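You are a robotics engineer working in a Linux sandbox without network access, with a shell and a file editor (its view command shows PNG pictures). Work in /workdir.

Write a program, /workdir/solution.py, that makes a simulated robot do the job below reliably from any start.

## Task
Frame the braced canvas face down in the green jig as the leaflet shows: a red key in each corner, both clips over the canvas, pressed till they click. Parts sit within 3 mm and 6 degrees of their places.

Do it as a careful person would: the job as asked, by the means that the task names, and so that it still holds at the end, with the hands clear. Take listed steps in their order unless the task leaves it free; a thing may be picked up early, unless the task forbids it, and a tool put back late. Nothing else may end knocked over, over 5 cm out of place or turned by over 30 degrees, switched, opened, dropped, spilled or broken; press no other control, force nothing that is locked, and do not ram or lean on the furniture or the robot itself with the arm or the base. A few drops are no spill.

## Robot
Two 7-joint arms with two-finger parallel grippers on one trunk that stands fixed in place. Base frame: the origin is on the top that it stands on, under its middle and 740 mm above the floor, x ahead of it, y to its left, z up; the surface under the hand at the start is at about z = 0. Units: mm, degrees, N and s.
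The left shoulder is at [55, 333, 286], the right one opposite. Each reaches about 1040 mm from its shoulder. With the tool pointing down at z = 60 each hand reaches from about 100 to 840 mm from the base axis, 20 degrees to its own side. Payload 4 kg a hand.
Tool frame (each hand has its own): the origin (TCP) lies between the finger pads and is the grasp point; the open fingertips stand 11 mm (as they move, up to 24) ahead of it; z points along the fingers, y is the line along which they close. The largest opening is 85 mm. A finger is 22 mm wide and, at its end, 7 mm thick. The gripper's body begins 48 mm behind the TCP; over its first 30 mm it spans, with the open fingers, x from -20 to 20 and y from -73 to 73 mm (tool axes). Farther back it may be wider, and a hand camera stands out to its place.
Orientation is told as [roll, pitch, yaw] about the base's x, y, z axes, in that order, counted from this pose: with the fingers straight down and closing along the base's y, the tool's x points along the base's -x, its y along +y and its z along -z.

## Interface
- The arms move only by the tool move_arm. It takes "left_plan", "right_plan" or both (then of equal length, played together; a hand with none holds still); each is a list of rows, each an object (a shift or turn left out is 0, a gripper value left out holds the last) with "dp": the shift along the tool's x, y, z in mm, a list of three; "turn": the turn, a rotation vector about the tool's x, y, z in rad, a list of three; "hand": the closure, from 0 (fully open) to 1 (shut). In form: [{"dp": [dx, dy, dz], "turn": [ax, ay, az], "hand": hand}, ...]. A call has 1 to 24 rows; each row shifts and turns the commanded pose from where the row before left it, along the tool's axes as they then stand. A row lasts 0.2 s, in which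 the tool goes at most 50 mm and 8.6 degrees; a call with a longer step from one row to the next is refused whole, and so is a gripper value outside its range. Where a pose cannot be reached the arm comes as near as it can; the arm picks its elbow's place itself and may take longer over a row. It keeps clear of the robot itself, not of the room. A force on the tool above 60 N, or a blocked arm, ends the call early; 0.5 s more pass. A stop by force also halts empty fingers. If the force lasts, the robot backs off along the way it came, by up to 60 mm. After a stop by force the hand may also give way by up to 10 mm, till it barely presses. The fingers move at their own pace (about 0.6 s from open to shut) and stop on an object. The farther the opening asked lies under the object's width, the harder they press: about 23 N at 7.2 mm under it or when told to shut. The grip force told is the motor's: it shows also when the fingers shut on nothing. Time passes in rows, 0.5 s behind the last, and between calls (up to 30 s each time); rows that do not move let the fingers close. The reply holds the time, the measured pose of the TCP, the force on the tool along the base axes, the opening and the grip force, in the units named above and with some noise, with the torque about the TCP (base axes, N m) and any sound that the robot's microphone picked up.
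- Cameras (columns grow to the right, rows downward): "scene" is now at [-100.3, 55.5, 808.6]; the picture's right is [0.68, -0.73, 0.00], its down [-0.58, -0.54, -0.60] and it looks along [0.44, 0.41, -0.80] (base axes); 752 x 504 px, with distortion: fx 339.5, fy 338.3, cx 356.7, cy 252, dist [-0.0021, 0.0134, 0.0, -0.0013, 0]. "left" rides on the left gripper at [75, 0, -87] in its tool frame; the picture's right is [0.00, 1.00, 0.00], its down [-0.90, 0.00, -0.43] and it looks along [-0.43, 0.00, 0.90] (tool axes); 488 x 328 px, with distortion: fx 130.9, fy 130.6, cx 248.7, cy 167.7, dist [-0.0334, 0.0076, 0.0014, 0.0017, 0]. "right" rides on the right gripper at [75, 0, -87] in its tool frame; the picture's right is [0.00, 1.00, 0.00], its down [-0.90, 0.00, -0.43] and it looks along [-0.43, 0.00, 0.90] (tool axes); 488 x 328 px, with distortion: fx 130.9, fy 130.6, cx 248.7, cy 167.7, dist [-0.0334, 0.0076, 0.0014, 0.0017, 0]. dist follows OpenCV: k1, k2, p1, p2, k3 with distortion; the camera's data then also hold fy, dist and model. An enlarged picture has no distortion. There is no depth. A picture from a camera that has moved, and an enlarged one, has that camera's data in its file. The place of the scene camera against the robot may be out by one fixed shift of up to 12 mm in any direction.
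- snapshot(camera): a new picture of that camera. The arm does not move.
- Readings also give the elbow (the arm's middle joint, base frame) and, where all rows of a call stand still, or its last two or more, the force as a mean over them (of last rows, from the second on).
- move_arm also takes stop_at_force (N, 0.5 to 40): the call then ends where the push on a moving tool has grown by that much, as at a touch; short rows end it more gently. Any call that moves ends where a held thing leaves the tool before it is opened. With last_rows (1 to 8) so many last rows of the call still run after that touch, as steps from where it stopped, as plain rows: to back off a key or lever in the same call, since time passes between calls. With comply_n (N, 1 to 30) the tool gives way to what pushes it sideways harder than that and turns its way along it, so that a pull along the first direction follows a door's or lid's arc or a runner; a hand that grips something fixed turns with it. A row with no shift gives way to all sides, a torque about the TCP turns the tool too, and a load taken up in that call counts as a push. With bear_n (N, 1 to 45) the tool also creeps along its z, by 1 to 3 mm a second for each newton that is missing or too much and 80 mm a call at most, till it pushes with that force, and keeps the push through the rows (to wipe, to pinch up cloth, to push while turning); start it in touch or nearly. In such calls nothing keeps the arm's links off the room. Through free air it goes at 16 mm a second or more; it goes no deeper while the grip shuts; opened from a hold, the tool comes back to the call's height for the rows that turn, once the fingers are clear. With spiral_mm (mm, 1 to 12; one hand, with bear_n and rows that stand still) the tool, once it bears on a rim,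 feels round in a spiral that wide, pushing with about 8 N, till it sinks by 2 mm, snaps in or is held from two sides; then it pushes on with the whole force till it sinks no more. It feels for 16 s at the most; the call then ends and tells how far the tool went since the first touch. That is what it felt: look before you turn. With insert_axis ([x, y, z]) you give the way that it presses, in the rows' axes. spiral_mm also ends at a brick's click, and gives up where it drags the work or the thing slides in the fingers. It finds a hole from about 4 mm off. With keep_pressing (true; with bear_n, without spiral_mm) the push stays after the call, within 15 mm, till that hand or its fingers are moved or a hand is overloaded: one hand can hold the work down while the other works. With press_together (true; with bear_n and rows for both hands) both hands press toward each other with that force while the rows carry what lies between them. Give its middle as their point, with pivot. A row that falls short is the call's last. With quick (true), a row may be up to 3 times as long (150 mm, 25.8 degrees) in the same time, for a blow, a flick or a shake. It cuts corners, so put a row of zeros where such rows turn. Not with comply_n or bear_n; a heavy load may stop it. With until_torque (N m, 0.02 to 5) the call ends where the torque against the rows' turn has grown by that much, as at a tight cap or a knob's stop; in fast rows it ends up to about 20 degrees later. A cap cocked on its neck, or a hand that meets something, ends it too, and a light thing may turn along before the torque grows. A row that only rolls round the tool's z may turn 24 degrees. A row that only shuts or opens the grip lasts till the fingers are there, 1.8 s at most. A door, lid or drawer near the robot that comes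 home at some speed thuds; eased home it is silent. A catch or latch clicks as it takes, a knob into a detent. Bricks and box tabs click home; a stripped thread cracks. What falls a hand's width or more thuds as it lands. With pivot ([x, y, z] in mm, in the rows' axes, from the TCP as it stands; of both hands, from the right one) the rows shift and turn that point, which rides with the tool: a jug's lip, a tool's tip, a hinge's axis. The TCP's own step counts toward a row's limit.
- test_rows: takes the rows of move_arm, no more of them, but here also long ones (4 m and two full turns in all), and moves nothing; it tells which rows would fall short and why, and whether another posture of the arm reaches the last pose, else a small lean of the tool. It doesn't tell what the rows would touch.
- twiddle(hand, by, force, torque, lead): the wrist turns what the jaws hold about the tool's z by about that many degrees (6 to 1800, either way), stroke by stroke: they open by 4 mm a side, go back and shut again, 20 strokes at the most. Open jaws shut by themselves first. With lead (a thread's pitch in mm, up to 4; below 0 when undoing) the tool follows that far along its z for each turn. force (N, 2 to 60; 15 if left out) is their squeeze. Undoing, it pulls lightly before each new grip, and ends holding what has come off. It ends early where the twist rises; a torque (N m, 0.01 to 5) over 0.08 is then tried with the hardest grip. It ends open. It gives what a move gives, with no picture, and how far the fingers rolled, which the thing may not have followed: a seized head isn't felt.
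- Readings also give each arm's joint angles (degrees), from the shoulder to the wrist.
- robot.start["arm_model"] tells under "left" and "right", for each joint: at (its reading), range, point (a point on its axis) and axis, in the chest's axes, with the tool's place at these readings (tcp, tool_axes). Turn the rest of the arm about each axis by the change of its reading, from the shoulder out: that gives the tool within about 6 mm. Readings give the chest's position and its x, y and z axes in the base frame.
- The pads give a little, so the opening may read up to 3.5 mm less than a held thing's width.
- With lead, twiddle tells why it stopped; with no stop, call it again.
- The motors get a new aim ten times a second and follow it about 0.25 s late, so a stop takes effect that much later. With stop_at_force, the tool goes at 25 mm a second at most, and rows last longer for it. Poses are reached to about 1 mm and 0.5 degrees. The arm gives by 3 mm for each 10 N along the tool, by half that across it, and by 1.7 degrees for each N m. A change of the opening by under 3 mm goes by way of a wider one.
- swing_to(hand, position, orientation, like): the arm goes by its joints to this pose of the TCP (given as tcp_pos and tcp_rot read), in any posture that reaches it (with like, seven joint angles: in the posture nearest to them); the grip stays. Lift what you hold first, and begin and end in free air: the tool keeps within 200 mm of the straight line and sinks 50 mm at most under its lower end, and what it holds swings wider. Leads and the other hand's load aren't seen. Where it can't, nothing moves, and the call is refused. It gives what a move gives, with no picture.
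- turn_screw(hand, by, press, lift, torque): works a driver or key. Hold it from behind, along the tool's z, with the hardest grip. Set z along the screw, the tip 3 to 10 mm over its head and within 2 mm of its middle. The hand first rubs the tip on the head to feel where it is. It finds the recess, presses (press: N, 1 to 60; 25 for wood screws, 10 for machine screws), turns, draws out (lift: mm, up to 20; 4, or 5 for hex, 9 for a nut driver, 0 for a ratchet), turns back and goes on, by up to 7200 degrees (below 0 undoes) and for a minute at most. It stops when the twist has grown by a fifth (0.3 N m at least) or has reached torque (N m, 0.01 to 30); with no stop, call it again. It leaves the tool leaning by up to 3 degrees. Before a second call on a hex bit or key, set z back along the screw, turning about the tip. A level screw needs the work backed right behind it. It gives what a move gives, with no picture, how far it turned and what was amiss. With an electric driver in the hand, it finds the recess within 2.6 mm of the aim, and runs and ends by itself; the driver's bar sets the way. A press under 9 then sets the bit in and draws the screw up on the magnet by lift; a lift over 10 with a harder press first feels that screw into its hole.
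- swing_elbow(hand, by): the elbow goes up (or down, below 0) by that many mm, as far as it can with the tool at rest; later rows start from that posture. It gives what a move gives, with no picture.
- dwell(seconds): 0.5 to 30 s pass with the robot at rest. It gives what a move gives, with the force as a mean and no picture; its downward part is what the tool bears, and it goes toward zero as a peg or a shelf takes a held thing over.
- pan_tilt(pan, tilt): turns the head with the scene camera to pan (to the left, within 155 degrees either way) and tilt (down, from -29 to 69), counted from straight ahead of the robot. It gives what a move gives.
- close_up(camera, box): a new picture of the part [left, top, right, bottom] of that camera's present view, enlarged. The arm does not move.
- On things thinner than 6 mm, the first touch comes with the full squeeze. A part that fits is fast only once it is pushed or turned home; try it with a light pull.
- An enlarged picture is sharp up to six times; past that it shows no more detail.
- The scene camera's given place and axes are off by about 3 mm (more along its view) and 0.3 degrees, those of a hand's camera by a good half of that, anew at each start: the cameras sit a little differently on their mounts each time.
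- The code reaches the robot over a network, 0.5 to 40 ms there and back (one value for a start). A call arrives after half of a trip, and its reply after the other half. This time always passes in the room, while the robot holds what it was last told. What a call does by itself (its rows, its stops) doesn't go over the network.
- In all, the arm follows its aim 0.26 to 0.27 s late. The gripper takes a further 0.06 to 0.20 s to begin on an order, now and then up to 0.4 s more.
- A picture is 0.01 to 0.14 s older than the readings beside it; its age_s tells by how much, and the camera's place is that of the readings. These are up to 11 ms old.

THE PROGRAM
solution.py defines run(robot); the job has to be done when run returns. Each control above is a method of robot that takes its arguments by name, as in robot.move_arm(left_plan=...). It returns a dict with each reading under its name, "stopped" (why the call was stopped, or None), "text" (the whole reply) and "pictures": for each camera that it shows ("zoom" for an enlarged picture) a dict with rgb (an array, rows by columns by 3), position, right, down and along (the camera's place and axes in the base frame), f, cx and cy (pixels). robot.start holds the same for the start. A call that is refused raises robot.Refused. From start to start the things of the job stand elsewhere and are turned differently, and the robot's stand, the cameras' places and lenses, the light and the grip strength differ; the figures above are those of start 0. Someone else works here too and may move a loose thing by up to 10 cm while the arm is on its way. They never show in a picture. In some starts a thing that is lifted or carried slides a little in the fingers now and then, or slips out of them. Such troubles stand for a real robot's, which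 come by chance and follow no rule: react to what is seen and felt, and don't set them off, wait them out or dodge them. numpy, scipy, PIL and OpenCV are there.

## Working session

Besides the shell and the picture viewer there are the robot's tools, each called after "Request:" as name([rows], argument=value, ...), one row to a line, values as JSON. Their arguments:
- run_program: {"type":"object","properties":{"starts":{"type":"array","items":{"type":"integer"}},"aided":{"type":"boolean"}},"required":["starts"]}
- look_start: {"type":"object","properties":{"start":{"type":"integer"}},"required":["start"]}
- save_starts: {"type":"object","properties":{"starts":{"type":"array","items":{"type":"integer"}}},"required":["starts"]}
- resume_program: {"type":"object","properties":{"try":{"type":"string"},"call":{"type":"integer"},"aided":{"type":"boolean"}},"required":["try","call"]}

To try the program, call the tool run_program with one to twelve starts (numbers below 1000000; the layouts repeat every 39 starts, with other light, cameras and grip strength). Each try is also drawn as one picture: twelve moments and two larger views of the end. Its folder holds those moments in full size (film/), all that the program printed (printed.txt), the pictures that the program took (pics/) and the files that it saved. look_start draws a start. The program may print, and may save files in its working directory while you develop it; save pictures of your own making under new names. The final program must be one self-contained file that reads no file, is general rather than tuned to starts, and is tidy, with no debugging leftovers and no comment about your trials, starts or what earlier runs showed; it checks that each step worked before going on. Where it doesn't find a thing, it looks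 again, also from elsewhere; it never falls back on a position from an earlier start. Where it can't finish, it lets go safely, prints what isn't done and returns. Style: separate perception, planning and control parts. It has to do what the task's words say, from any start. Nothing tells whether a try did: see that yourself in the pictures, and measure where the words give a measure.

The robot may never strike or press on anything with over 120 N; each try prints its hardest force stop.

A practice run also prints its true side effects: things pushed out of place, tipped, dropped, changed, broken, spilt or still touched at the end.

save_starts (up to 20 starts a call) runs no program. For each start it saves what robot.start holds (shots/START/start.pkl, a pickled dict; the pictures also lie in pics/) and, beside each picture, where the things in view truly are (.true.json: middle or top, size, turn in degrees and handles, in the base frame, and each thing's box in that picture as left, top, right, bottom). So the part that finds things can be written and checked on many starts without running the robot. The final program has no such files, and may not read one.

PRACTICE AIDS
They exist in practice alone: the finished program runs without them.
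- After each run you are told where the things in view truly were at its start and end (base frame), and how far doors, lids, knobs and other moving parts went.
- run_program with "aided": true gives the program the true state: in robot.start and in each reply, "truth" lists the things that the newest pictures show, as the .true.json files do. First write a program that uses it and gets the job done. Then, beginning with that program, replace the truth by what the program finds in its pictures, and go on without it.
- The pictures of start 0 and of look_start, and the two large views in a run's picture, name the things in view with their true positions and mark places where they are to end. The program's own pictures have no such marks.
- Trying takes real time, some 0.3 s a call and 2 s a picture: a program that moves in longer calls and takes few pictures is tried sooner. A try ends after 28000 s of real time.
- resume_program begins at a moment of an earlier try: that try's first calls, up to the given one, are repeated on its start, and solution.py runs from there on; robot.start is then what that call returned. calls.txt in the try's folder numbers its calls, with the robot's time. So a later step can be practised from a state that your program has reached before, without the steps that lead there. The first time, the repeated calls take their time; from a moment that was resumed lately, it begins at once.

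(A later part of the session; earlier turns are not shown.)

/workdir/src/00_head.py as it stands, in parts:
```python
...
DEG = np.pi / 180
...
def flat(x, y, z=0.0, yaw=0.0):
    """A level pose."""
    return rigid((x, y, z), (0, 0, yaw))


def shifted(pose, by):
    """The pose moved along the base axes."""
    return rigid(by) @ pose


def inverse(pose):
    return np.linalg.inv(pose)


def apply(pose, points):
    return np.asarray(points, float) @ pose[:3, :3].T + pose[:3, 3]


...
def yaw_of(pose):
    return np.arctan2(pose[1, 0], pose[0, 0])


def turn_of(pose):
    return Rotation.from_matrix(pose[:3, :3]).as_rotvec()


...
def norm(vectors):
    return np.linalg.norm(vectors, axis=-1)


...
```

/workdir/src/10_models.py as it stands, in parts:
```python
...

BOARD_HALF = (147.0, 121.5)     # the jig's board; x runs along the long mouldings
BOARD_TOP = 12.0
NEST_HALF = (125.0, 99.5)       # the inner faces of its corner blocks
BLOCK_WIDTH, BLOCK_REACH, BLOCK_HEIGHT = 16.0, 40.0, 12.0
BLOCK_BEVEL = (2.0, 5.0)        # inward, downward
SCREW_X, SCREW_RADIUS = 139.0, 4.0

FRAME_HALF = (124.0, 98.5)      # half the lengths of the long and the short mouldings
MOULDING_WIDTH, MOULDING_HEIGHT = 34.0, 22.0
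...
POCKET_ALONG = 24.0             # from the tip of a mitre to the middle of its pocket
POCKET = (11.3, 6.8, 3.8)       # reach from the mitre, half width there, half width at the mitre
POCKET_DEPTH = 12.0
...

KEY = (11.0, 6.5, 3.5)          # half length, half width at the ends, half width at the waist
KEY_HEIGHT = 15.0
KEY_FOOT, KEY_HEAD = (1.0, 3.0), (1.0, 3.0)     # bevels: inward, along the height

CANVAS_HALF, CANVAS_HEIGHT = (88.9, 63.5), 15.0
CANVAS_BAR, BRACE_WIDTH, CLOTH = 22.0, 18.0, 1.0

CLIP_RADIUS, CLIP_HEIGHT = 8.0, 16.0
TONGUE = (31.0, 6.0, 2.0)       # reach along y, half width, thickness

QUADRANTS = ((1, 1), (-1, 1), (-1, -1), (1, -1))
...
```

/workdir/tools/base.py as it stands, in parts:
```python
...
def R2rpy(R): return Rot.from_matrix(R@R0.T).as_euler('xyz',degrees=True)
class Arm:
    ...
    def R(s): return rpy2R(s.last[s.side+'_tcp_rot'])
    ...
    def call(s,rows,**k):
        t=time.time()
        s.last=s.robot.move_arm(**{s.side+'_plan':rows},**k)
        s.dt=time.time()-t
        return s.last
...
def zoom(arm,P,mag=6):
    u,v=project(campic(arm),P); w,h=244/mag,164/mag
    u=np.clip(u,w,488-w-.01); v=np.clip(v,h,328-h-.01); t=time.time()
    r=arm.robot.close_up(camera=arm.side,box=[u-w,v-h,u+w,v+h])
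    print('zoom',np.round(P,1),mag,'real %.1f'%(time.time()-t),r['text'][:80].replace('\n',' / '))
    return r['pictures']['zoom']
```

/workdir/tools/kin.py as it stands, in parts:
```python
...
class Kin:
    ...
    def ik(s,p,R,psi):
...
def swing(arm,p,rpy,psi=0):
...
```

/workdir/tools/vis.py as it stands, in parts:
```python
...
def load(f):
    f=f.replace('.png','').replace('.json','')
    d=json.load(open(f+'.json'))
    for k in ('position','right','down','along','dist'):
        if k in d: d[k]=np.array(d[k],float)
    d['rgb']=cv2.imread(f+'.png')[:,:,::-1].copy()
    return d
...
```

```bash
cd /workdir; cat tools/vis.py tools/mont.py tools/logmont.py; sed -n '112,200p' solution.py; ls shots/3 shots/3/pics runs/008_start3 view; cat shots/3/pics/*scene.true.json | head -c 3000
```

```text
import numpy as np, cv2, json, pickle
def load(f):
    f=f.replace('.png','').replace('.json','')
    d=json.load(open(f+'.json'))
    for k in ('position','right','down','along','dist'):
        if k in d: d[k]=np.array(d[k],float)
    d['rgb']=cv2.imread(f+'.png')[:,:,::-1].copy()
    return d
def project(pic,P):
    d=np.asarray(P,float)-pic['position']
    z=d@pic['along']; z=np.where(z>1,z,np.nan); x=d@pic['right']/z; y=d@pic['down']/z
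    if 'dist' in pic:
        k1,k2,p1,p2,k3=pic['dist']; r2=x*x+y*y; f=1+k1*r2+k2*r2**2+k3*r2**3
        x,y=x*f+2*p1*x*y+p2*(r2+2*x*x), y*f+p1*(r2+2*y*y)+2*p2*x*y
    return np.stack([pic['cx']+pic['f']*x,pic['cy']+pic.get('fy',pic['f'])*y],-1)
def topdown(pic,x0,x1,y0,y1,z,res,grid=None):
    xs=np.arange(x1,x0,-res); ys=np.arange(y1,y0,-res)
    X,Y=np.meshgrid(xs,ys,indexing='ij')
    uv=np.nan_to_num(project(pic,np.stack([X,Y,np.full_like(X,z,dtype=float)],-1)),nan=-10).astype(np.float32)
    im=cv2.remap(pic['rgb'],uv[...,0],uv[...,1],cv2.INTER_LINEAR)[:,:,::-1].copy()
    if grid:
        for x in np.arange(np.ceil(x0/grid)*grid,x1,grid):
            r=int(round((x1-x)/res)); cv2.putText(im,'%d'%x,(0,r),0,0.35,(0,255,255))
            for y in np.arange(np.ceil(y0/grid)*grid,y1,grid):
                c=int(round((y1-y)/res)); cv2.circle(im,(c,r),1,(0,255,255),-1)
        for y in np.arange(np.ceil(y0/grid)*grid,y1,grid):
            c=int(round((y1-y)/res)); cv2.putText(im,'%d'%y,(c-8,10),0,0.3,(0,255,255))
    return im
import sys, cv2, numpy as np
out=sys.argv[1]; cols=int(sys.argv[2]); sc=float(sys.argv[3]); fs=sys.argv[4:]
ims=[cv2.imread(f) for f in fs]
ims=[cv2.resize(i,None,fx=sc,fy=sc,interpolation=cv2.INTER_AREA if sc<1 else cv2.INTER_CUBIC) for i in ims]
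h=max(i.shape[0] for i in ims); w=max(i.shape[1] for i in ims)
rows=(len(ims)+cols-1)//cols
M=np.zeros((rows*h,cols*w,3),np.uint8)
for k,i in enumerate(ims):
    r,c=divmod(k,cols); M[r*h:r*h+i.shape[0],c*w:c*w+i.shape[1]]=i
    cv2.putText(M,'/'.join(fs[k].split('/')[-3:]).replace('/pics',''),(c*w+3,r*h+12),0,0.4,(0,255,255),1)
cv2.imwrite(out,M)
import sys,pickle,cv2,numpy as np
log=pickle.load(open(sys.argv[1],'rb')); tags=sys.argv[2].split(','); cols=int(sys.argv[3]); sc=float(sys.argv[4])
ims=[]
for i,e in enumerate(log):
    if e.get('tag') in tags or str(i) in tags:
        im=np.zeros((328,488,3),np.uint8); r=e['pic']['rgb'][:328,:488,::-1]; im[:r.shape[0],:r.shape[1]]=r
        im=cv2.resize(im,None,fx=sc,fy=sc,interpolation=cv2.INTER_AREA if sc<1 else cv2.INTER_CUBIC); cv2.putText(im,str(i),(3,14),0,0.5,(255,0,255),1); ims.append(im)
while len(ims)%cols: ims.append(ims[0]*0)
cv2.imwrite('view/a.png',np.vstack([np.hstack(ims[i:i+cols]) for i in range(0,len(ims),cols)]))
import pickle
def run(robot):
    L=Arm(robot,'left'); Rr=Arm(robot,'right'); log=[]
    def z(arm,P,mag=6,tag=''):
        p=zoom(arm,P,mag); log.append(dict(side=arm.side,p=arm.p,R=arm.R,pic=p,P=P,tag=tag))
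    def snap(arm,tag):
        p=robot.snapshot(camera=arm.side)['pictures'][arm.side]; log.append(dict(side=arm.side,p=arm.p,R=arm.R,pic=p,P=None,tag=tag))
    def sw(arm,p,rpy,psi):
        ok=swing(arm,p,rpy,psi)
        if ok: arm.last=robot.dwell(seconds=0.5)
        return ok
    sw(L,[420,300,300],[0,0,-60],-15)
    for p,yaw in (([400,-230,110],0),([360,-200,90],60),([300,-330,120],-70)):
        if sw(Rr,p,[0,0,yaw],0):
            for P in ([380,-176,22],[300,-176,22],[460,-176,22]): z(Rr,P,4,'short')
            z(Rr,[326,-420,15],2.2,'canvas'); z(Rr,[326,-420,15],5,'canvas'); z(Rr,[400,-360,15],5,'canvas')
            z(Rr,[395,-125,15],4,'jig'); z(Rr,[195,-125,15],4,'jig')
    if sw(Rr,[380,-420,110],[0,0,-110],0):
        z(Rr,[326,-420,15],1.6,'canvas'); z(Rr,[326,-420,15],5,'canvas'); z(Rr,[400,-360,15],5,'canvas'); z(Rr,[250,-480,15],5,'canvas')
        z(Rr,[0,0,150],1.5,'post')
    sw(Rr,[330,-330,300],[0,0,-110],0)
    if sw(Rr,[330,-200,250],[0,50,-200],0): snap(Rr,'post'); z(Rr,[0,0,150],2.5,'post'); z(Rr,[60,330,250],2.5,'post')
    sw(Rr,[400,-330,330],[0,0,-110],0)
    for p,rpy in (([400,330,70],[0,0,-30]),([360,380,60],[0,0,-100]),([350,370,60],[0,0,-170]),([370,330,70],[0,0,110]),([400,400,50],[0,-35,-90]),([370,420,50],[0,-35,-140])):
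        if sw(L,p,rpy,-25):
            z(L,[297,408,8],6,'key'); z(L,[377,434,8],6,'clip'); z(L,[300,283,24],6,'long'); z(L,[405,283,22],5,'long'); z(L,[195,283,22],5,'long')
    pickle.dump(log,open('log.pkl','wb'))
runs/008_start3:
calls.txt
film
film.png
log.pkl
pics
printed.txt
solution.py

shots/3:
pics
start.pkl

shots/3/pics:
000_left.json
000_left.png
000_left.true.json
000_right.json
000_right.png
000_right.true.json
000_scene.json
000_scene.png
000_scene.true.json

view:
a.png
b.png
{"time_s": 0.0, "things": [{"name": "long frame moulding", "centre": [302.0, 198.0, 15.0], "size": [248.0, 41.0, 29.0], "yaw": -14.0, "tilt": 0, "foot_top_z": [0.0, 29.0], "box": [279, 164, 332, 254]}, {"name": "butterfly key", "centre": [266.0, 489.0, 8.0], "size": [22.0, 13.0, 15.0], "yaw": 46.0, "tilt": 0, "foot_top_z": [0.0, 15.0], "box": [175, 196, 186, 208]}, {"name": "short frame moulding", "centre": [380.0, -176.0, 11.0], "size": [197.0, 41.0, 22.0], "yaw": -178.0, "tilt": 0, "foot_top_z": [0.0, 22.0], "box": [451, 160, 469, 235]}, {"name": "long frame moulding", "centre": [300.0, 283.0, 15.0], "size": [248.0, 41.0, 29.0], "yaw": 0.0, "tilt": 0, "foot_top_z": [0.0, 29.0], "box": [251, 156, 288, 250]}, {"name": "butterfly key", "centre": [135.0, 87.0, 8.0], "size": [22.0, 13.0, 15.0], "yaw": 164.0, "tilt": 0, "foot_top_z": [0.0, 15.0], "box": [332, 272, 341, 283]}, {"name": "short frame moulding", "centre": [321.0, -249.0, 11.0], "size": [197.0, 41.0, 22.0], "yaw": -174.0, "tilt": 0, "foot_top_z": [0.0, 22.0], "box": [479, 185, 503, 264]}, {"name": "butterfly key", "centre": [297.0, 408.0, 8.0], "size": [22.0, 13.0, 15.0], "yaw": 65.0, "tilt": 0, "foot_top_z": [0.0, 15.0], "box": [212, 190, 223, 201]}, {"name": "braced canvas", "centre": [326.0, -420.0, 8.0], "size": [178.0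, 127.0, 15.0], "yaw": 9.0, "tilt": 0, "foot_top_z": [0.0, 15.0], "box": [530, 197, 604, 269]}, {"name": "canvas clip", "centre": [135.0, 341.0, 8.0], "size": [16.0, 39.0, 16.0], "yaw": -154.0, "tilt": 0, "foot_top_z": [0.0, 16.0], "box": [217, 258, 235, 266]}, {"name": "canvas clip", "centre": [377.0, 434.0, 8.0], "size": [16.0, 39.0, 16.0], "yaw": 20.0, "tilt": 0, "foot_top_z": [0.0, 16.0], "box": [209, 162, 225, 172]}, {"name": "picture frame leaflet", "centre": [605.0, -46.0, 133.0], "size": [420.0, 193.0, 265.0], "yaw": -88.0, "tilt": 0, "foot_top_z": [0.0, 265.0], "box": [333, 0, 541, 157]}]}
```

View /workdir/start0/pics/000_scene.png

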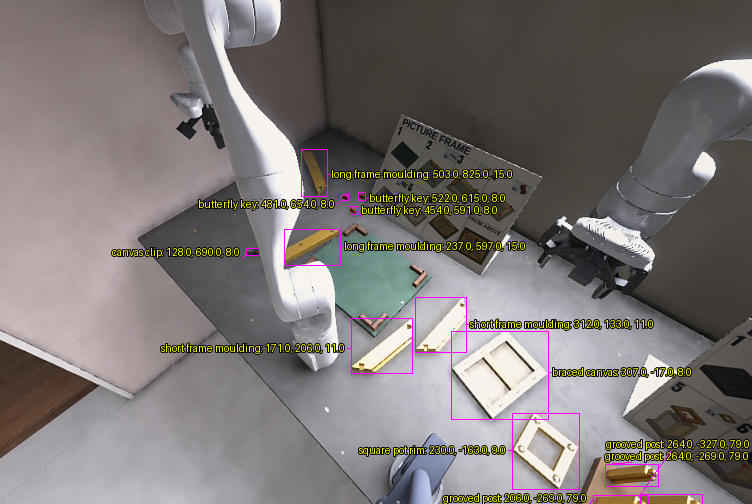

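```bash
cd /workdir; python - <<'E'
import re
p='src/10_models.py'; s=open(p).read()
rep={'BOARD_HALF = (147.0, 121.5)':'BOARD_HALF = (147.4, 121.5)','NEST_HALF = (125.0, 99.5)':'NEST_HALF = (124.9, 99.7)',
'BLOCK_HEIGHT = 16.0, 40.0, 12.0':'BLOCK_HEIGHT = 14.0, 40.0, 12.7','BLOCK_BEVEL = (2.0, 5.0)':'BLOCK_BEVEL = (2.0, 3.6)',
'FRAME_HALF = (124.0, 98.5)':'FRAME_HALF = (123.9, 98.5)','POCKET = (11.3, 6.8, 3.8)':'POCKET = (11.2, 7.0, 4.0)','KEY = (11.0, 6.5, 3.5)':'KEY = (11.0, 6.4, 3.5)',
'(1.0, 3.0), (1.0, 3.0)':'(1.5, 2.6), (1.0, 2.7)','(88.9, 63.5), 15.0':'(88.9, 63.5), 14.5','22.0, 18.0, 1.0':'20.0, 17.8, 1.0','(31.0, 6.0, 2.0)':'(31.0, 6.0, 2.3)'}
for a,b in rep.items():
    assert a in s,a; s=s.replace(a,b)
open(p,'w').write(s)
E
cat > tools/mech.py <<'E'
import pickle
DOWN=np.diag([-1.,1,-1,1])
class H(Arm):
    def __init__(s,robot,side):
        Arm.__init__(s,robot,side); s.cmd=s.meas(); s.log=[]
    def meas(s):
        T=np.eye(4); T[:3,:3]=s.R; T[:3,3]=s.p; return T
    def say(s,tag):
        l=s.last; d=s.side
        snd=[x for x in l['text'].split('\n') if not x.startswith(('left_','right_','time','chest','head'))]
        print(tag,'t',l['time'],l[d+'_tcp_pos'],l[d+'_tcp_rot'],'cmd',s.cmd[:3,3].round(1),'F',l.get(d+'_mean force',l[d+'_contact_force']),'w',l[d+'_grip_width'],'g',l[d+'_grasp_force'],l['stopped'],snd)
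    def sw(s,T,psi=0):
        if not swing(s,T[:3,3],R2rpy(T[:3,:3]),psi): return False
        s.cmd=T.copy(); return True
    def can(s,T,psi=0):
        if not hasattr(s,'kin'): s.kin=Kin(s.robot.start,s.side)
        Q=s.kin.ik(T[:3,3],T[:3,:3],psi+np.array([0,-8,8]))
        if not len(Q): return 1e9
        return np.abs(Q-np.radians(s.last[s.side+'_joint angles'])).sum(1).min()
    def line(s,T,step=20,w=None,still=2,tag='line',**k):
        D=inverse(s.cmd)@T; rv=turn_of(D); n=int(max(1,np.ceil(norm(D[:3,3])/step),np.ceil(norm(rv)/.12)))
        rows=[{'dp':(Rotation.from_rotvec(-rv*i/n).apply(D[:3,3])/n).tolist(),'turn':(rv/n).tolist()} for i in range(n)]
        if w is not None: rows[0]['hand']=float(np.clip(1-w/85.3,0,1))
        s.call(rows+[{}]*still,**k); s.cmd=T.copy()
        if s.last['stopped']: s.cmd=s.meas()
        s.say(tag)
    def grip(s,w):
        s.call([{'hand':float(np.clip(1-w/85.3,0,1))},{},{}]); s.say('grip')
    def z(s,P,mag=6,tag=''):
        p=zoom(s,np.array(P,float),mag); s.log.append(dict(side=s.side,p=s.p,R=s.R,pic=p,P=P,tag=tag,w=s.last[s.side+'_grip_width']))
J=flat(295.3,0.3,12,90*DEG)
def transfer(h,src,dst,grasps,w_open,w_rel,psi=0,drop=0.3,tag='',out=(0,0,0),hi=90):
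    G=min(grasps,key=lambda g:h.can(shifted(src@g,[0,0,hi]),psi)+h.can(shifted(dst@g,[0,0,hi]),psi))
    h.grip(w_open); h.sw(shifted(src@G,[0,0,hi]),psi); h.line(src@G,tag='down')
    h.grip(0); h.line(shifted(src@G,[0,0,hi]),tag='up'); h.z((h.cmd@inverse(G))[:3,3]+[0,0,10],3,tag+' held')
    h.sw(shifted(dst@G,[0,0,hi]),psi); h.z(dst[:3,3],4,tag+' above')
    o=dst[:3,:3]@np.array(out,float)
    h.line(shifted(dst@G,o+[0,0,25]),tag='near'); h.z(dst[:3,3],4,tag+' near')
    h.line(shifted(dst@G,o+[0,0,drop]),step=2,stop_at_force=8,tag='lower')
    if norm(o)>0 and not h.last['stopped']: h.line(shifted(dst@G,[0,0,drop]),step=1,tag='in')
    h.z(dst[:3,3],3,tag+' set')
    h.grip(w_rel); h.line(shifted(h.cmd,[0,0,hi]),tag='away'); h.z(dst[:3,3]+[0,0,10],4,tag+' after')
def both(z,yaw=0,y=0): return [flat(0,y,z,yaw+a)@DOWN for a in (0,np.pi)]
def mould(x,y,yaw): return flat(x,y,0,yaw*DEG)@flat(0,-3.5)
def run(robot):
    L=H(robot,'left'); R=H(robot,'right')
    R.sw(flat(350,-420,300,-60*DEG)@DOWN)
    transfer(L,mould(302,198,-14),J@flat(0,-81.5,0,0),both(33),60,48,-15,tag='long')
    transfer(L,mould(300,283,0),J@flat(0,81.5,0,np.pi),both(33),60,48,-15,tag='long')
    L.sw(flat(380,330,300,-30*DEG)@DOWN,-15)
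    transfer(R,mould(380,-176,-178),J@flat(106.9,0,0,np.pi/2),both(33),56,48,tag='short',out=(0,-.6,0))
    transfer(R,mould(321,-249,-174),J@flat(-106.9,0,0,-np.pi/2),both(33),56,48,tag='short',out=(0,-.6,0))
    for sx,sy in QUADRANTS: R.z(apply(J,[sx*107,sy*81.5,22]),6,'corner')
    R.sw(flat(350,-420,300,-60*DEG)@DOWN)
    pickle.dump(L.log+R.log,open('log.pkl','wb'))
E
cat src/00_head.py src/10_models.py tools/base.py tools/kin.py tools/mech.py > solution.py; python -c "import solution"
```

```text
(no output)
```

Request:
run_program(starts=[3])

```text
start 3: the program ran to its end; ended at 126 s after 68 calls; force stops 0; side effects: none; picture: runs/009_start3/film.png
truly, at the start (base frame, mm): long frame moulding middle [302.0, 198.0, 15.0], turned -14.0 degrees; butterfly key middle [266.0, 489.0, 8.0], turned 46.0 degrees; short frame moulding middle [380.0, -176.0, 11.0], turned -178.0 degrees; long frame moulding middle [300.0, 283.0, 15.0], turned 0.0 degrees; butterfly key middle [135.0, 87.0, 8.0], turned 164.0 degrees; short frame moulding middle [321.0, -249.0, 11.0], turned -174.0 degrees; butterfly key middle [297.0, 408.0, 8.0], turned 65.0 degrees; braced canvas middle [326.0, -420.0, 8.0], turned 9.0 degrees; canvas clip middle [135.0, 341.0, 8.0], turned -154.0 degrees; canvas clip middle [377.0, 434.0, 8.0], turned 20.0 degrees; picture frame leaflet middle [605.0, -46.0, 133.0], turned -88.0 degrees
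truly, at the end (base frame, mm): long frame moulding middle [374.0, 1.0, 27.0], turned 90.0 degrees; butterfly key middle [266.0, 489.0, 8.0], turned 46.0 degrees; short frame moulding middle [295.0, 104.0, 23.0], turned 180.0 degrees; long frame moulding middle [217.0, -1.0, 27.0], turned -90.0 degrees; butterfly key middle [135.0, 87.0, 8.0], turned 164.0 degrees; short frame moulding middle [274.0, -238.0, 11.0], turned -172.0 degrees; butterfly key middle [297.0, 408.0, 8.0], turned 65.0 degrees; braced canvas middle [326.0, -420.0, 8.0], turned 9.0 degrees; canvas clip middle [135.0, 341.0, 8.0], turned -154.0 degrees; canvas clip middle [377.0, 434.0, 8.0], turned 20.0 degrees; grooved post middle [264.0, -669.0, 79.0], turned 180.0 degrees; square pot rim middle [230.0, -563.0, 9.0], turned -90.0 degrees; grooved post middle [206.0, -669.0, 79.0], turned 180.0 degrees; grooved post middle [264.0, -727.0, 79.0], turned 180.0 degrees; grooved post middle [206.0, -727.0, 79.0], turned 180.0 degrees; post block middle [235.0, -698.0, 12.0], turned -90.0 degrees
l's z of: [240.0, -270.0]"]
grip t 102.2 [322.7, -244.9, 38.8] [0.0, 0.1, -173.9] cmd [ 320.6 -245.5   33. ] F [0.97, -0.34, 14.14] w 18.5 g 35.8 None ["right joints allow a turn about the tool's z of: [240.0, -270.0]"]
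up t 104.2 [321.9, -246.0, 123.3] [-0.1, -0.1, -173.9] cmd [ 320.6 -245.5  123. ] F [-0.22, -0.21, 0.15] w 0.0 g 31.4 None ["right joints allow a turn about the tool's z of: [260.0, -280.0]"]
zoom [ 320.6 -245.5  100. ] 3 real 0.9 2.93 times; it has an f, cx and cy of its own
swing [ 295.3 -106.6  135. ] [0. 0. 0.] -> [295.4, -107.1, 134.9] [0.0, -0.2, -0.1] dq [-1.3 -0.  -1.7  0.2  1.1 -0.3 -1.3] q [42.0, 17.3, -1.7, 123.5, 1.1, 39.1, 135.4] t 112.3 real 4.3 None
zoom [ 295.3 -106.6   12. ] 4 real 1.2 3.93 times; it has an f, cx and cy of its own
near t 114.1 [294.8, -108.1, 68.7] [0.0, -0.2, -0.1] cmd [ 295.3 -107.2   70. ] F [0.15, 0.0, -0.58] w 0.0 g 31.9 None ["right joints allow a turn about the tool's z of: [360.0, -110.0]"]
zoom [ 295.3 -106.6   12. ] 4 real 0.9 3.94 times; it has an f, cx and cy of its own
lower t 117.7 [295.5, -107.6, 45.7] [0.0, -0.2, -0.1] cmd [ 295.3 -107.2   45.3] F [0.08, -0.16, 0.08] w 0.0 g 32.0 None ["right joints allow a turn about the tool's z of: [360.0, -110.0]"]
in t 118.8 [295.4, -106.9, 45.7] [0.0, -0.2, -0.1] cmd [ 295.3 -106.6   45.3] F [0.12, 0.0, -0.05] w 0.0 g 32.0 None ["right joints allow a turn about the tool's z of: [360.0, -110.0]"]
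zoom [ 295.3 -106.6   12. ] 3 real 1.2 2.93 times; it has an f, cx and cy of its own
grip t 120.4 [295.1, -105.6, 45.8] [0.0, -0.2, -0.1] cmd [ 295.3 -106.6   45.3] F [0.1, -0.08, -0.12] w 48.0 g 0.0 None ["right joints allow a turn about the tool's z of: [360.0, -110.0]"]
away t 122.3 [296.7, -105.5, 134.5] [0.1, 0.1, -0.1] cmd [ 295.3 -106.6  135.3] F [-0.21, -0.27, 0.1] w 48.0 g 0.1 None ["right joints allow a turn about the tool's z of: [360.0, -120.0]"]
zoom [ 295.3 -106.6   22. ] 4 real 0.9 3.93 times; it has an f, cx and cy of its own
zoom [213.8 107.3  34. ] 6 real 0.6 5.72 times; it has an f, cx and cy of its own
zoom [ 213.8 -106.7   34. ] 6 real 0.6 5.75 times; it has an f, cx and cy of its own
zoom [ 376.8 -106.7   34. ] 6 real 0.6 5.91 times; it has an f, cx and cy of its own
zoom [376.8 107.3  34. ] 6 real 0.5 5.73 times; it has an f, cx and cy of its own
swing [ 350. -420.  300.] [  0.   0. -60.] -> [349.4, -419.8, 300.4] [-0.1, 0.2, -60.1] dq [ 7.4 -0.1  7.7  0.1 -0.2  0.3  0.2] q [-9.9, 0.5, 7.8, 107.4, -0.2, 72.3, 137.7] t 125.8 real 1.5 None
```

```bash
cd /workdir; grep -v '^zoom' runs/009_start3/printed.txt | sed 's/\["\(left\|right\) joints allow[^"]*"/[/' | cut -c1-200
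```

```text
swing [ 350. -420.  300.] [  0.   0. -60.] -> [349.6, -419.9, 299.8] [0.1, 0.0, -59.9] dq [-4.2  0.1 -4.  -0.  -0.1 -0.1  0.2] q [-21.5, 0.7, -3.9, 107.3, -0.1, 71.9, 137.7] t 3.4 real 2.1 None
grip t 5.0 [476.4, 261.7, 302.8] [0.1, 0.0, 0.0] cmd [476.4 261.7 302.8] F [0.02, -0.07, -0.05] w 60.3 g 0.1 None []
swing [301.2 194.6 123. ] [  0.   0. -14.] -> [300.7, 194.5, 122.9] [0.0, -0.1, -14.1] dq [ 2.9 -2.   4.5  0.1 -3.1 -1.6  3.7] q [-104.7, -25.3, -114.8, 131.0, 145.5, -43.2, 28.4] t 14.5 real 6.0 None
down t 16.4 [301.1, 194.9, 30.9] [0.0, -0.1, -14.1] cmd [301.2 194.6  33. ] F [0.33, -0.15, -0.58] w 60.3 g 0.0 None []
grip t 17.9 [301.2, 194.8, 31.0] [0.0, -0.1, -14.2] cmd [301.2 194.6  33. ] F [0.26, 0.07, 0.06] w 33.9 g 43.9 None []
up t 19.9 [301.1, 195.3, 122.5] [0.0, -0.1, -14.1] cmd [301.2 194.6 123. ] F [-0.2, -0.09, -0.24] w 33.9 g 43.9 None []
swing [3.768e+02 3.000e-01 1.350e+02] [ 0.  0. 90.] -> [377.3, 0.1, 134.9] [0.0, -0.1, 89.9] dq [ 5.  -2.8  8.8 -0.4 -6.2 -3.1  5.3] q [-106.4, -38.7, -132.1, 97.7, 147.2, -58.7, -104.1] t 27.3 real 7
near t 29.1 [374.9, 1.8, 70.5] [0.0, -0.1, 89.9] cmd [3.768e+02 3.000e-01 7.000e+01] F [-0.33, 0.02, -1.34] w 33.9 g 43.8 None []
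lower t 32.6 [377.0, 0.4, 45.7] [0.0, -0.1, 89.9] cmd [3.768e+02 3.000e-01 4.530e+01] F [0.03, -0.01, -0.58] w 33.9 g 43.8 None []
grip t 34.2 [377.0, 0.4, 45.7] [0.0, -0.1, 89.9] cmd [3.768e+02 3.000e-01 4.530e+01] F [-0.05, -0.01, -0.2] w 48.0 g 0.0 None []
away t 36.1 [377.3, 0.1, 135.4] [0.0, -0.1, 89.9] cmd [3.768e+02 3.000e-01 1.353e+02] F [-0.01, 0.09, 0.27] w 48.0 g 0.0 None []
grip t 37.5 [377.2, 0.1, 135.3] [0.0, -0.1, 89.9] cmd [3.768e+02 3.000e-01 1.353e+02] F [-0.08, 0.08, -0.03] w 59.7 g 0.1 None []
swing [300.  279.5 123. ] [  0.   0. 180.] -> [299.9, 279.5, 122.8] [-0.2, 0.3, -180.0] dq [ 4.2 -3.4  6.7  0.2 -4.8 -2.5  5.7] q [-114.9, -24.7, -106.1, 136.0, 143.7, -42.5, -144.4] t 40.2 real 1.9 N
down t 42.2 [301.0, 280.0, 33.1] [0.1, 0.0, 179.9] cmd [300.  279.5  33. ] F [0.16, -0.25, -0.37] w 59.7 g 0.1 None []
grip t 43.7 [301.1, 280.1, 33.0] [0.2, 0.0, 179.9] cmd [300.  279.5  33. ] F [-0.08, -0.11, 0.23] w 34.0 g 43.8 None []
up t 45.7 [300.8, 281.1, 123.3] [0.1, 0.0, 179.9] cmd [300.  279.5 123. ] F [0.05, 0.11, 0.04] w 34.0 g 43.2 None []
swing [213.8   0.3 135. ] [ 0.  0. 90.] -> [213.4, 0.0, 134.5] [-0.2, 0.2, 89.9] dq [ 6.2 -2.   8.7  0.  -5.5 -1.4  5.4] q [-86.1, -26.6, -136.3, 115.8, 154.9, -46.8, -125.7] t 47.9 real 2.4 None
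near t 49.7 [213.4, 0.7, 70.0] [-0.2, 0.2, 90.0] cmd [213.8   0.3  70. ] F [-0.27, -0.3, -1.08] w 34.0 g 43.5 None []
lower t 53.2 [214.2, 0.2, 45.5] [-0.2, 0.2, 90.1] cmd [213.8   0.3  45.3] F [-0.12, -2.49, -0.38] w 34.0 g 44.0 None []
grip t 54.6 [214.1, 1.0, 45.4] [-0.1, -0.3, 90.1] cmd [213.8   0.3  45.3] F [0.09, -0.5, -0.17] w 48.1 g 0.1 None []
away t 56.5 [212.4, 1.0, 137.4] [-0.1, 0.0, 90.1] cmd [213.8   0.3 135.3] F [-0.06, 0.32, 1.02] w 48.1 g 0.0 None []
swing [380. 330. 300.] [  0.   0. -30.] -> [380.2, 330.3, 300.1] [-0.1, -0.3, -30.1] dq [ 4.7 -1.3  6.3  0.  -1.9 -0.2  2.4] q [-122.6, -8.9, -110.6, 103.7, 171.0, -73.2, 44.6] t 65.8 real 5.8 None
grip t 67.4 [350.0, -419.9, 299.8] [0.0, 0.0, -59.8] cmd [ 350. -420.  300.] F [-0.08, 0.03, -0.15] w 56.5 g 0.1 None []
swing [ 379.9 -172.5  123. ] [0. 0. 2.] -> [379.6, -172.7, 122.7] [-0.1, 0.3, 2.1] dq [ 0.5  0.1  0.7 -0.2 -0.5  0.3  0.6] q [11.9, 23.6, -18.4, 118.0, 11.2, 40.3, 144.6] t 69.7 real 1.4 None
down t 71.7 [380.7, -171.9, 38.0] [0.7, -0.2, 2.2] cmd [ 379.9 -172.5   33. ] F [-1.09, 0.13, 10.61] w 57.2 g 2.9 None []
grip t 73.2 [381.8, -169.9, 39.9] [0.6, -0.5, 2.3] cmd [ 379.9 -172.5   33. ] F [-1.0, 3.7, 15.48] w 33.8 g 43.9 None []
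up t 75.2 [379.9, -172.6, 124.1] [0.1, -0.1, 2.1] cmd [ 379.9 -172.5  123. ] F [-0.15, 0.01, -0.21] w 33.8 g 44.2 None []
swing [295.3 107.2 135. ] [ 0.  0. -0.] -> [295.2, 107.5, 135.1] [0.3, 0.2, 0.3] dq [-0.4 -0.  -0.2  0.2 -0.1 -0.2  0.5] q [53.0, 36.1, -13.3, 90.7, 9.3, 54.2, 111.0] t 77.8 real 2.1 None
near t 79.6 [294.5, 109.4, 70.2] [-0.2, 0.1, -0.1] cmd [295.3 107.8  70. ] F [0.43, -0.12, -0.6] w 33.8 g 43.9 None []
lower t 82.8 [295.0, 108.0, 52.3] [0.0, -0.2, 0.0] cmd [295.  108.   52.3] F [0.0, 0.4, 0.8] w 33.8 g 44.3 stopped in row 13 (right hand): the force on the tool changed by as much as was asked; the co
grip t 84.1 [296.1, 108.2, 51.9] [0.0, -0.2, -0.1] cmd [295.  108.   52.3] F [-0.09, -0.02, 0.19] w 47.9 g 0.0 None []
away t 86.1 [297.0, 107.4, 143.7] [0.0, -0.3, 0.0] cmd [295.  108.  142.3] F [-0.38, 0.05, 0.44] w 47.9 g 0.0 None []
grip t 87.5 [297.0, 107.4, 143.7] [0.0, -0.3, 0.0] cmd [295.  108.  142.3] F [-0.04, 0.0, -0.11] w 56.0 g 0.1 None []
swing [ 320.6 -245.5  123. ] [   0.    0. -174.] -> [320.2, -246.1, 123.3] [-0.1, -0.1, -174.2] dq [ 0.3 -0.1  0.7  0.1 -0.5  0.1  0.7] q [18.0, 13.7, 0.7, 132.7, -0.5, 33.7, -11.0] t 94.4 real 3.0 No
down t 96.3 [321.1, -242.9, 39.7] [-1.2, 0.1, -174.0] cmd [ 320.6 -245.5   33. ] F [-2.81, 4.42, 17.4] w 58.0 g 6.2 None []
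grip t 102.2 [322.7, -244.9, 38.8] [0.0, 0.1, -173.9] cmd [ 320.6 -245.5   33. ] F [0.97, -0.34, 14.14] w 18.5 g 35.8 None []
up t 104.2 [321.9, -246.0, 123.3] [-0.1, -0.1, -173.9] cmd [ 320.6 -245.5  123. ] F [-0.22, -0.21, 0.15] w 0.0 g 31.4 None []
swing [ 295.3 -106.6  135. ] [0. 0. 0.] -> [295.4, -107.1, 134.9] [0.0, -0.2, -0.1] dq [-1.3 -0.  -1.7  0.2  1.1 -0.3 -1.3] q [42.0, 17.3, -1.7, 123.5, 1.1, 39.1, 135.4] t 112.3 real 4.3 None
near t 114.1 [294.8, -108.1, 68.7] [0.0, -0.2, -0.1] cmd [ 295.3 -107.2   70. ] F [0.15, 0.0, -0.58] w 0.0 g 31.9 None []
lower t 117.7 [295.5, -107.6, 45.7] [0.0, -0.2, -0.1] cmd [ 295.3 -107.2   45.3] F [0.08, -0.16, 0.08] w 0.0 g 32.0 None []
in t 118.8 [295.4, -106.9, 45.7] [0.0, -0.2, -0.1] cmd [ 295.3 -106.6   45.3] F [0.12, 0.0, -0.05] w 0.0 g 32.0 None []
grip t 120.4 [295.1, -105.6, 45.8] [0.0, -0.2, -0.1] cmd [ 295.3 -106.6   45.3] F [0.1, -0.08, -0.12] w 48.0 g 0.0 None []
away t 122.3 [296.7, -105.5, 134.5] [0.1, 0.1, -0.1] cmd [ 295.3 -106.6  135.3] F [-0.21, -0.27, 0.1] w 48.0 g 0.1 None []
swing [ 350. -420.  300.] [  0.   0. -60.] -> [349.4, -419.8, 300.4] [-0.1, 0.2, -60.1] dq [ 7.4 -0.1  7.7  0.1 -0.2  0.3  0.2] q [-9.9, 0.5, 7.8, 107.4, -0.2, 72.3, 137.7] t 125.8 real 1.5 None
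```

```bash
cd /workdir; python - <<'E'
import pickle
log=pickle.load(open('runs/009_start3/log.pkl','rb'))
print([(i,e['tag']) for i,e in enumerate(log)])
E
python tools/logmont.py runs/009_start3/log.pkl 0,2,3,4,10,12,13,15,20 3 0.8; grep -n "stopped in row" runs/009_start3/printed.txt | cut -c1-600
```

```text
[(0, 'long held'), (1, 'long above'), (2, 'long near'), (3, 'long set'), (4, 'long after'), (5, 'long held'), (6, 'long above'), (7, 'long near'), (8, 'long set'), (9, 'long after'), (10, 'short held'), (11, 'short above'), (12, 'short near'), (13, 'short set'), (14, 'short after'), (15, 'short held'), (16, 'short above'), (17, 'short near'), (18, 'short set'), (19, 'short after'), (20, 'corner'), (21, 'corner'), (22, 'corner'), (23, 'corner')]
43:lower t 82.8 [295.0, 108.0, 52.3] [0.0, -0.2, 0.0] cmd [295.  108.   52.3] F [0.0, 0.4, 0.8] w 33.8 g 44.3 stopped in row 13 (right hand): the force on the tool changed by as much as was asked; the commanded pose now lies on the row's line, as far along as the tool got ["right joints allow a turn about the tool's z of: [340.0, -110.0]", "stopped in row 13 (right hand): the force on the tool changed by as much as was asked; the commanded pose now lies on the row's line, as far along as the tool got"]
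```

View /workdir/view/a.png

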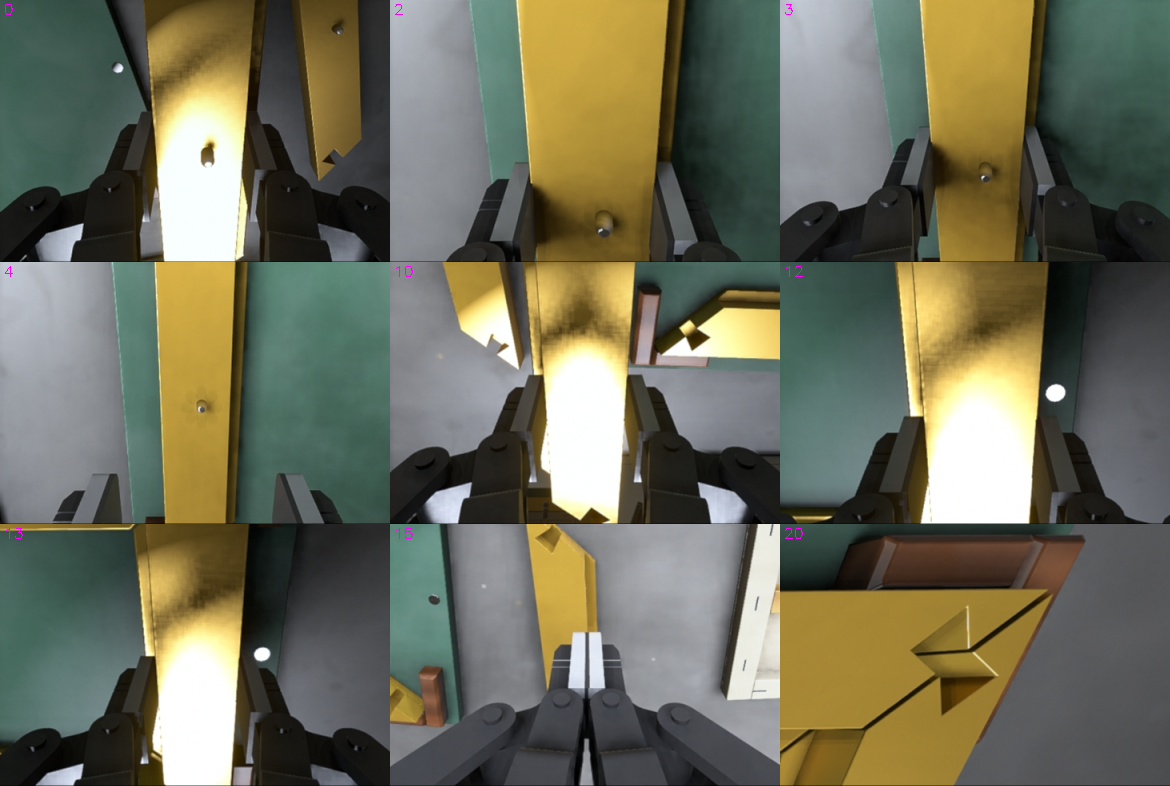

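View /workdir/runs/009_start3/film.png

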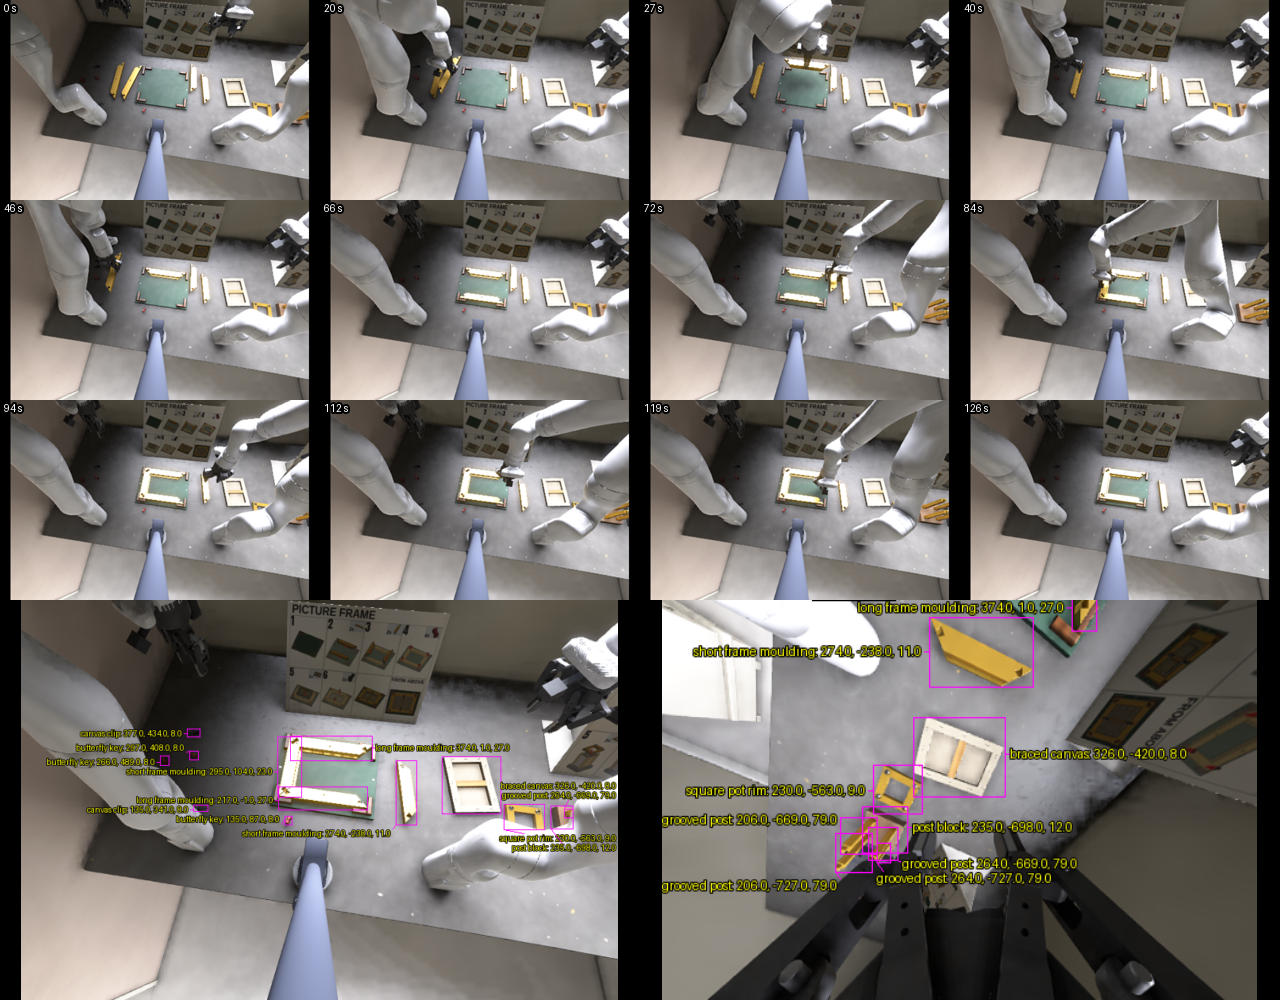

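```bash
cd /workdir; tail -3 runs/009_start3/calls.txt | cut -c1-200; python - <<'E'
s=open('/workdir/tools/mech.py').read()
s=s[:s.index('def run(robot)')]
s=s.replace("x.startswith(('left_','right_','time','chest','head'))","x.startswith(('left','right','time','chest','head','stopped'))")
s=s.replace("l['stopped'],snd)","(l['stopped'] or '')[:60],snd)")
s=s.replace("h.line(src@G,tag='down')","h.line(shifted(src@G,[0,0,12]),tag='down'); h.line(src@G,step=3,stop_at_force=5,tag='down')")
s=s.replace("Kin(s.robot.start,s.side)","Kin(START,s.side)")
s=s.replace("s.cmd=s.meas(); s.log=[]","s.cmd=s.meas(); s.log=[]; s.kin=Kin(START,side)")
s=s.replace("import pickle","import pickle\nSTART=pickle.load(open('/workdir/shots/3/start.pkl','rb'))")
open('/workdir/tools/mech.py','w').write(s)
E
cat > tools/mech_run.py <<'E'
def press(h,P,psi,top,force=15,tag=''):
    T=flat(P[0],P[1],top+24.3,yaw_of(h.cmd@DOWN))@DOWN
    h.grip(0); h.line(shifted(T,[0,0,14]),tag='over')
    for dz in (8,6,4,3,2,1,0,-1,-2,-4,-6,-8,-10,-12):
        h.line(shifted(T,[0,0,dz]),step=2,still=3,tag='press %d'%dz)
        if h.last[h.side+'_mean force'][2]>force: break
    h.line(shifted(T,[0,0,70]),tag='away'); h.z([P[0],P[1],top],6,tag+' pressed')
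def run(robot):
    L=H(robot,'left'); R=H(robot,'right')
    transfer(R,mould(274,-238,-172),J@flat(-106.9,0,0,-np.pi/2),both(33),56,48,tag='short',out=(0,-.6,0))
    for i in range(3): R.last=robot.dwell(seconds=1); R.say('dwell')
    R.sw(flat(350,-420,300,-60*DEG)@DOWN)
    for (x,y,a),(sx,sy) in zip([(266,489,46),(297,408,65)],[(1,1),(1,-1)]):
        dst=J@flat(sx*106.95,sy*81.5,7,-sx*sy*45*DEG)
        transfer(L,flat(x,y,0,a*DEG),dst,both(9+24,np.pi/2),40,32,-15,drop=7.5,tag='key')
        press(L,dst[:3,3],-15,34,30,'key')
    pickle.dump(L.log+R.log,open('log.pkl','wb'))
E
cat src/00_head.py src/10_models.py tools/base.py tools/kin.py tools/mech.py tools/mech_run.py > solution.py; python -c "import solution"
```

```text
66 122.4 s close_up
67 122.4 s close_up
68 125.8 s swing_to
```

Request:
resume_program(try="009_start3", call=68)

```text
start 3: the program ran to its end; ended at 261 s after 81 calls; force stops 0; side effects: none; picture: runs/010_start3/film.png
truly, at the start (base frame, mm): long frame moulding middle [302.0, 198.0, 15.0], turned -14.0 degrees; butterfly key middle [266.0, 489.0, 8.0], turned 46.0 degrees; short frame moulding middle [380.0, -176.0, 11.0], turned -178.0 degrees; long frame moulding middle [300.0, 283.0, 15.0], turned 0.0 degrees; butterfly key middle [135.0, 87.0, 8.0], turned 164.0 degrees; short frame moulding middle [321.0, -249.0, 11.0], turned -174.0 degrees; butterfly key middle [297.0, 408.0, 8.0], turned 65.0 degrees; braced canvas middle [326.0, -420.0, 8.0], turned 9.0 degrees; canvas clip middle [135.0, 341.0, 8.0], turned -154.0 degrees; canvas clip middle [377.0, 434.0, 8.0], turned 20.0 degrees; picture frame leaflet middle [605.0, -46.0, 133.0], turned -88.0 degrees
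truly, at the end (base frame, mm): long frame moulding middle [374.0, 1.0, 27.0], turned 90.0 degrees; butterfly key middle [212.0, 108.0, 39.0], turned 49.0 degrees; short frame moulding middle [296.0, 104.0, 23.0], turned 180.0 degrees; long frame moulding middle [216.0, 0.0, 27.0], turned -90.0 degrees; butterfly key middle [135.0, 87.0, 8.0], turned 164.0 degrees; short frame moulding middle [294.0, -104.0, 23.0], turned 0.0 degrees; butterfly key middle [378.0, 108.0, 26.0], turned 135.0 degrees; braced canvas middle [326.0, -420.0, 8.0], turned 9.0 degrees; canvas clip middle [135.0, 341.0, 8.0], turned -154.0 degrees; canvas clip middle [377.0, 434.0, 8.0], turned 20.0 degrees; picture frame leaflet middle [605.0, -46.0, 133.0], turned -88.0 degrees; grooved post middle [264.0, -669.0, 79.0], turned 180.0 degrees; square pot rim middle [230.0, -563.0, 9.0], turned -90.0 degrees; grooved post middle [206.0, -669.0, 79.0], turned 180.0 degrees; grooved post middle [264.0, -727.0, 79.0], turned 180.0 degrees; grooved post middle [206.0, -727.0, 79.0], turned 180.0 degrees
 g 43.3  []
zoom [376.8 107.2  19. ] 3 real 0.9 2.93 times; it has an f, cx and cy of its own
grip t 234.9 [376.6, 107.5, 60.6] [-0.1, 0.2, 44.8] cmd [376.8 107.2  59.5] F [-0.09, 0.04, -0.02] w 31.7 g 0.2  []
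away t 236.9 [375.8, 107.6, 151.1] [0.1, -0.1, 44.9] cmd [376.8 107.2 149.5] F [0.01, 0.26, 0.21] w 31.7 g 0.1  []
zoom [376.8 107.2  29. ] 4 real 0.9 3.93 times; it has an f, cx and cy of its own
grip t 238.4 [375.8, 107.6, 151.1] [0.1, -0.1, 44.9] cmd [376.8 107.2 149.5] F [-0.04, -0.16, -0.07] w 0.1 g 34.9  []
over t 240.2 [378.4, 106.5, 74.1] [0.1, -0.1, 44.9] cmd [376.8 107.2  72.3] F [-0.12, 0.08, -0.28] w 0.1 g 35.2  []
press 8 t 241.9 [377.7, 106.0, 66.7] [0.1, -0.1, 44.9] cmd [376.8 107.2  66.3] F [0.28, -0.18, 0.0] w 0.1 g 35.2  []
press 6 t 243.2 [377.8, 106.5, 64.0] [0.1, -0.1, 44.9] cmd [376.8 107.2  64.3] F [0.36, -0.12, 0.05] w 0.1 g 35.1  []
press 4 t 244.6 [377.9, 107.2, 62.8] [0.1, -0.1, 44.9] cmd [376.8 107.2  62.3] F [-0.23, -0.01, 0.0] w 0.1 g 34.8  []
press 3 t 245.9 [376.9, 106.9, 61.0] [0.1, -0.1, 44.8] cmd [376.8 107.2  61.3] F [-0.17, 0.05, -0.04] w 0.1 g 35.4  []
press 2 t 247.3 [376.7, 106.8, 59.7] [0.1, -0.1, 44.8] cmd [376.8 107.2  60.3] F [-0.22, -0.22, 0.02] w 0.1 g 35.6  []
press 1 t 248.6 [377.9, 107.0, 59.1] [0.1, -0.1, 44.9] cmd [376.8 107.2  59.3] F [-0.23, 0.39, 0.12] w 0.1 g 35.2  []
press 0 t 250.0 [377.9, 107.0, 59.1] [0.1, -0.1, 44.8] cmd [376.8 107.2  58.3] F [0.02, -0.22, 0.06] w 0.1 g 35.2  []
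press -1 t 251.3 [378.0, 107.1, 58.0] [0.1, -0.1, 44.9] cmd [376.8 107.2  57.3] F [0.33, -0.22, 0.02] w 0.1 g 35.0  []
press -2 t 252.7 [378.1, 107.0, 57.9] [0.0, -0.1, 44.9] cmd [376.8 107.2  56.3] F [0.22, 0.81, 4.64] w 0.1 g 35.6  []
press -4 t 254.0 [378.1, 107.0, 57.9] [0.0, -0.1, 44.9] cmd [376.8 107.2  54.3] F [-0.24, 0.68, 7.27] w 0.1 g 35.4  []
press -6 t 255.3 [378.1, 107.0, 57.9] [-0.1, 0.0, 44.9] cmd [376.8 107.2  52.3] F [-0.8, 0.0, 11.26] w 0.1 g 35.4  []
press -8 t 256.7 [378.1, 107.1, 57.9] [-0.2, 0.0, 44.9] cmd [376.8 107.2  50.3] F [-2.08, 0.45, 16.26] w 0.1 g 35.4  []
press -10 t 258.0 [378.1, 107.0, 57.9] [-0.1, 0.0, 44.9] cmd [376.8 107.2  48.3] F [-3.25, 2.7, 21.32] w 0.1 g 35.0  []
press -12 t 259.4 [378.1, 107.0, 57.9] [-0.1, 0.0, 44.9] cmd [376.8 107.2  46.3] F [-4.73, 3.55, 26.26] w 0.1 g 35.8  []
away t 261.3 [378.5, 107.8, 130.0] [0.1, -0.1, 44.9] cmd [376.8 107.2 128.3] F [0.25, 0.32, 0.51] w 0.1 g 35.2  []
zoom [376.8 107.2  34. ] 6 real 0.9 5.95 times; it has an f, cx and cy of its own
```

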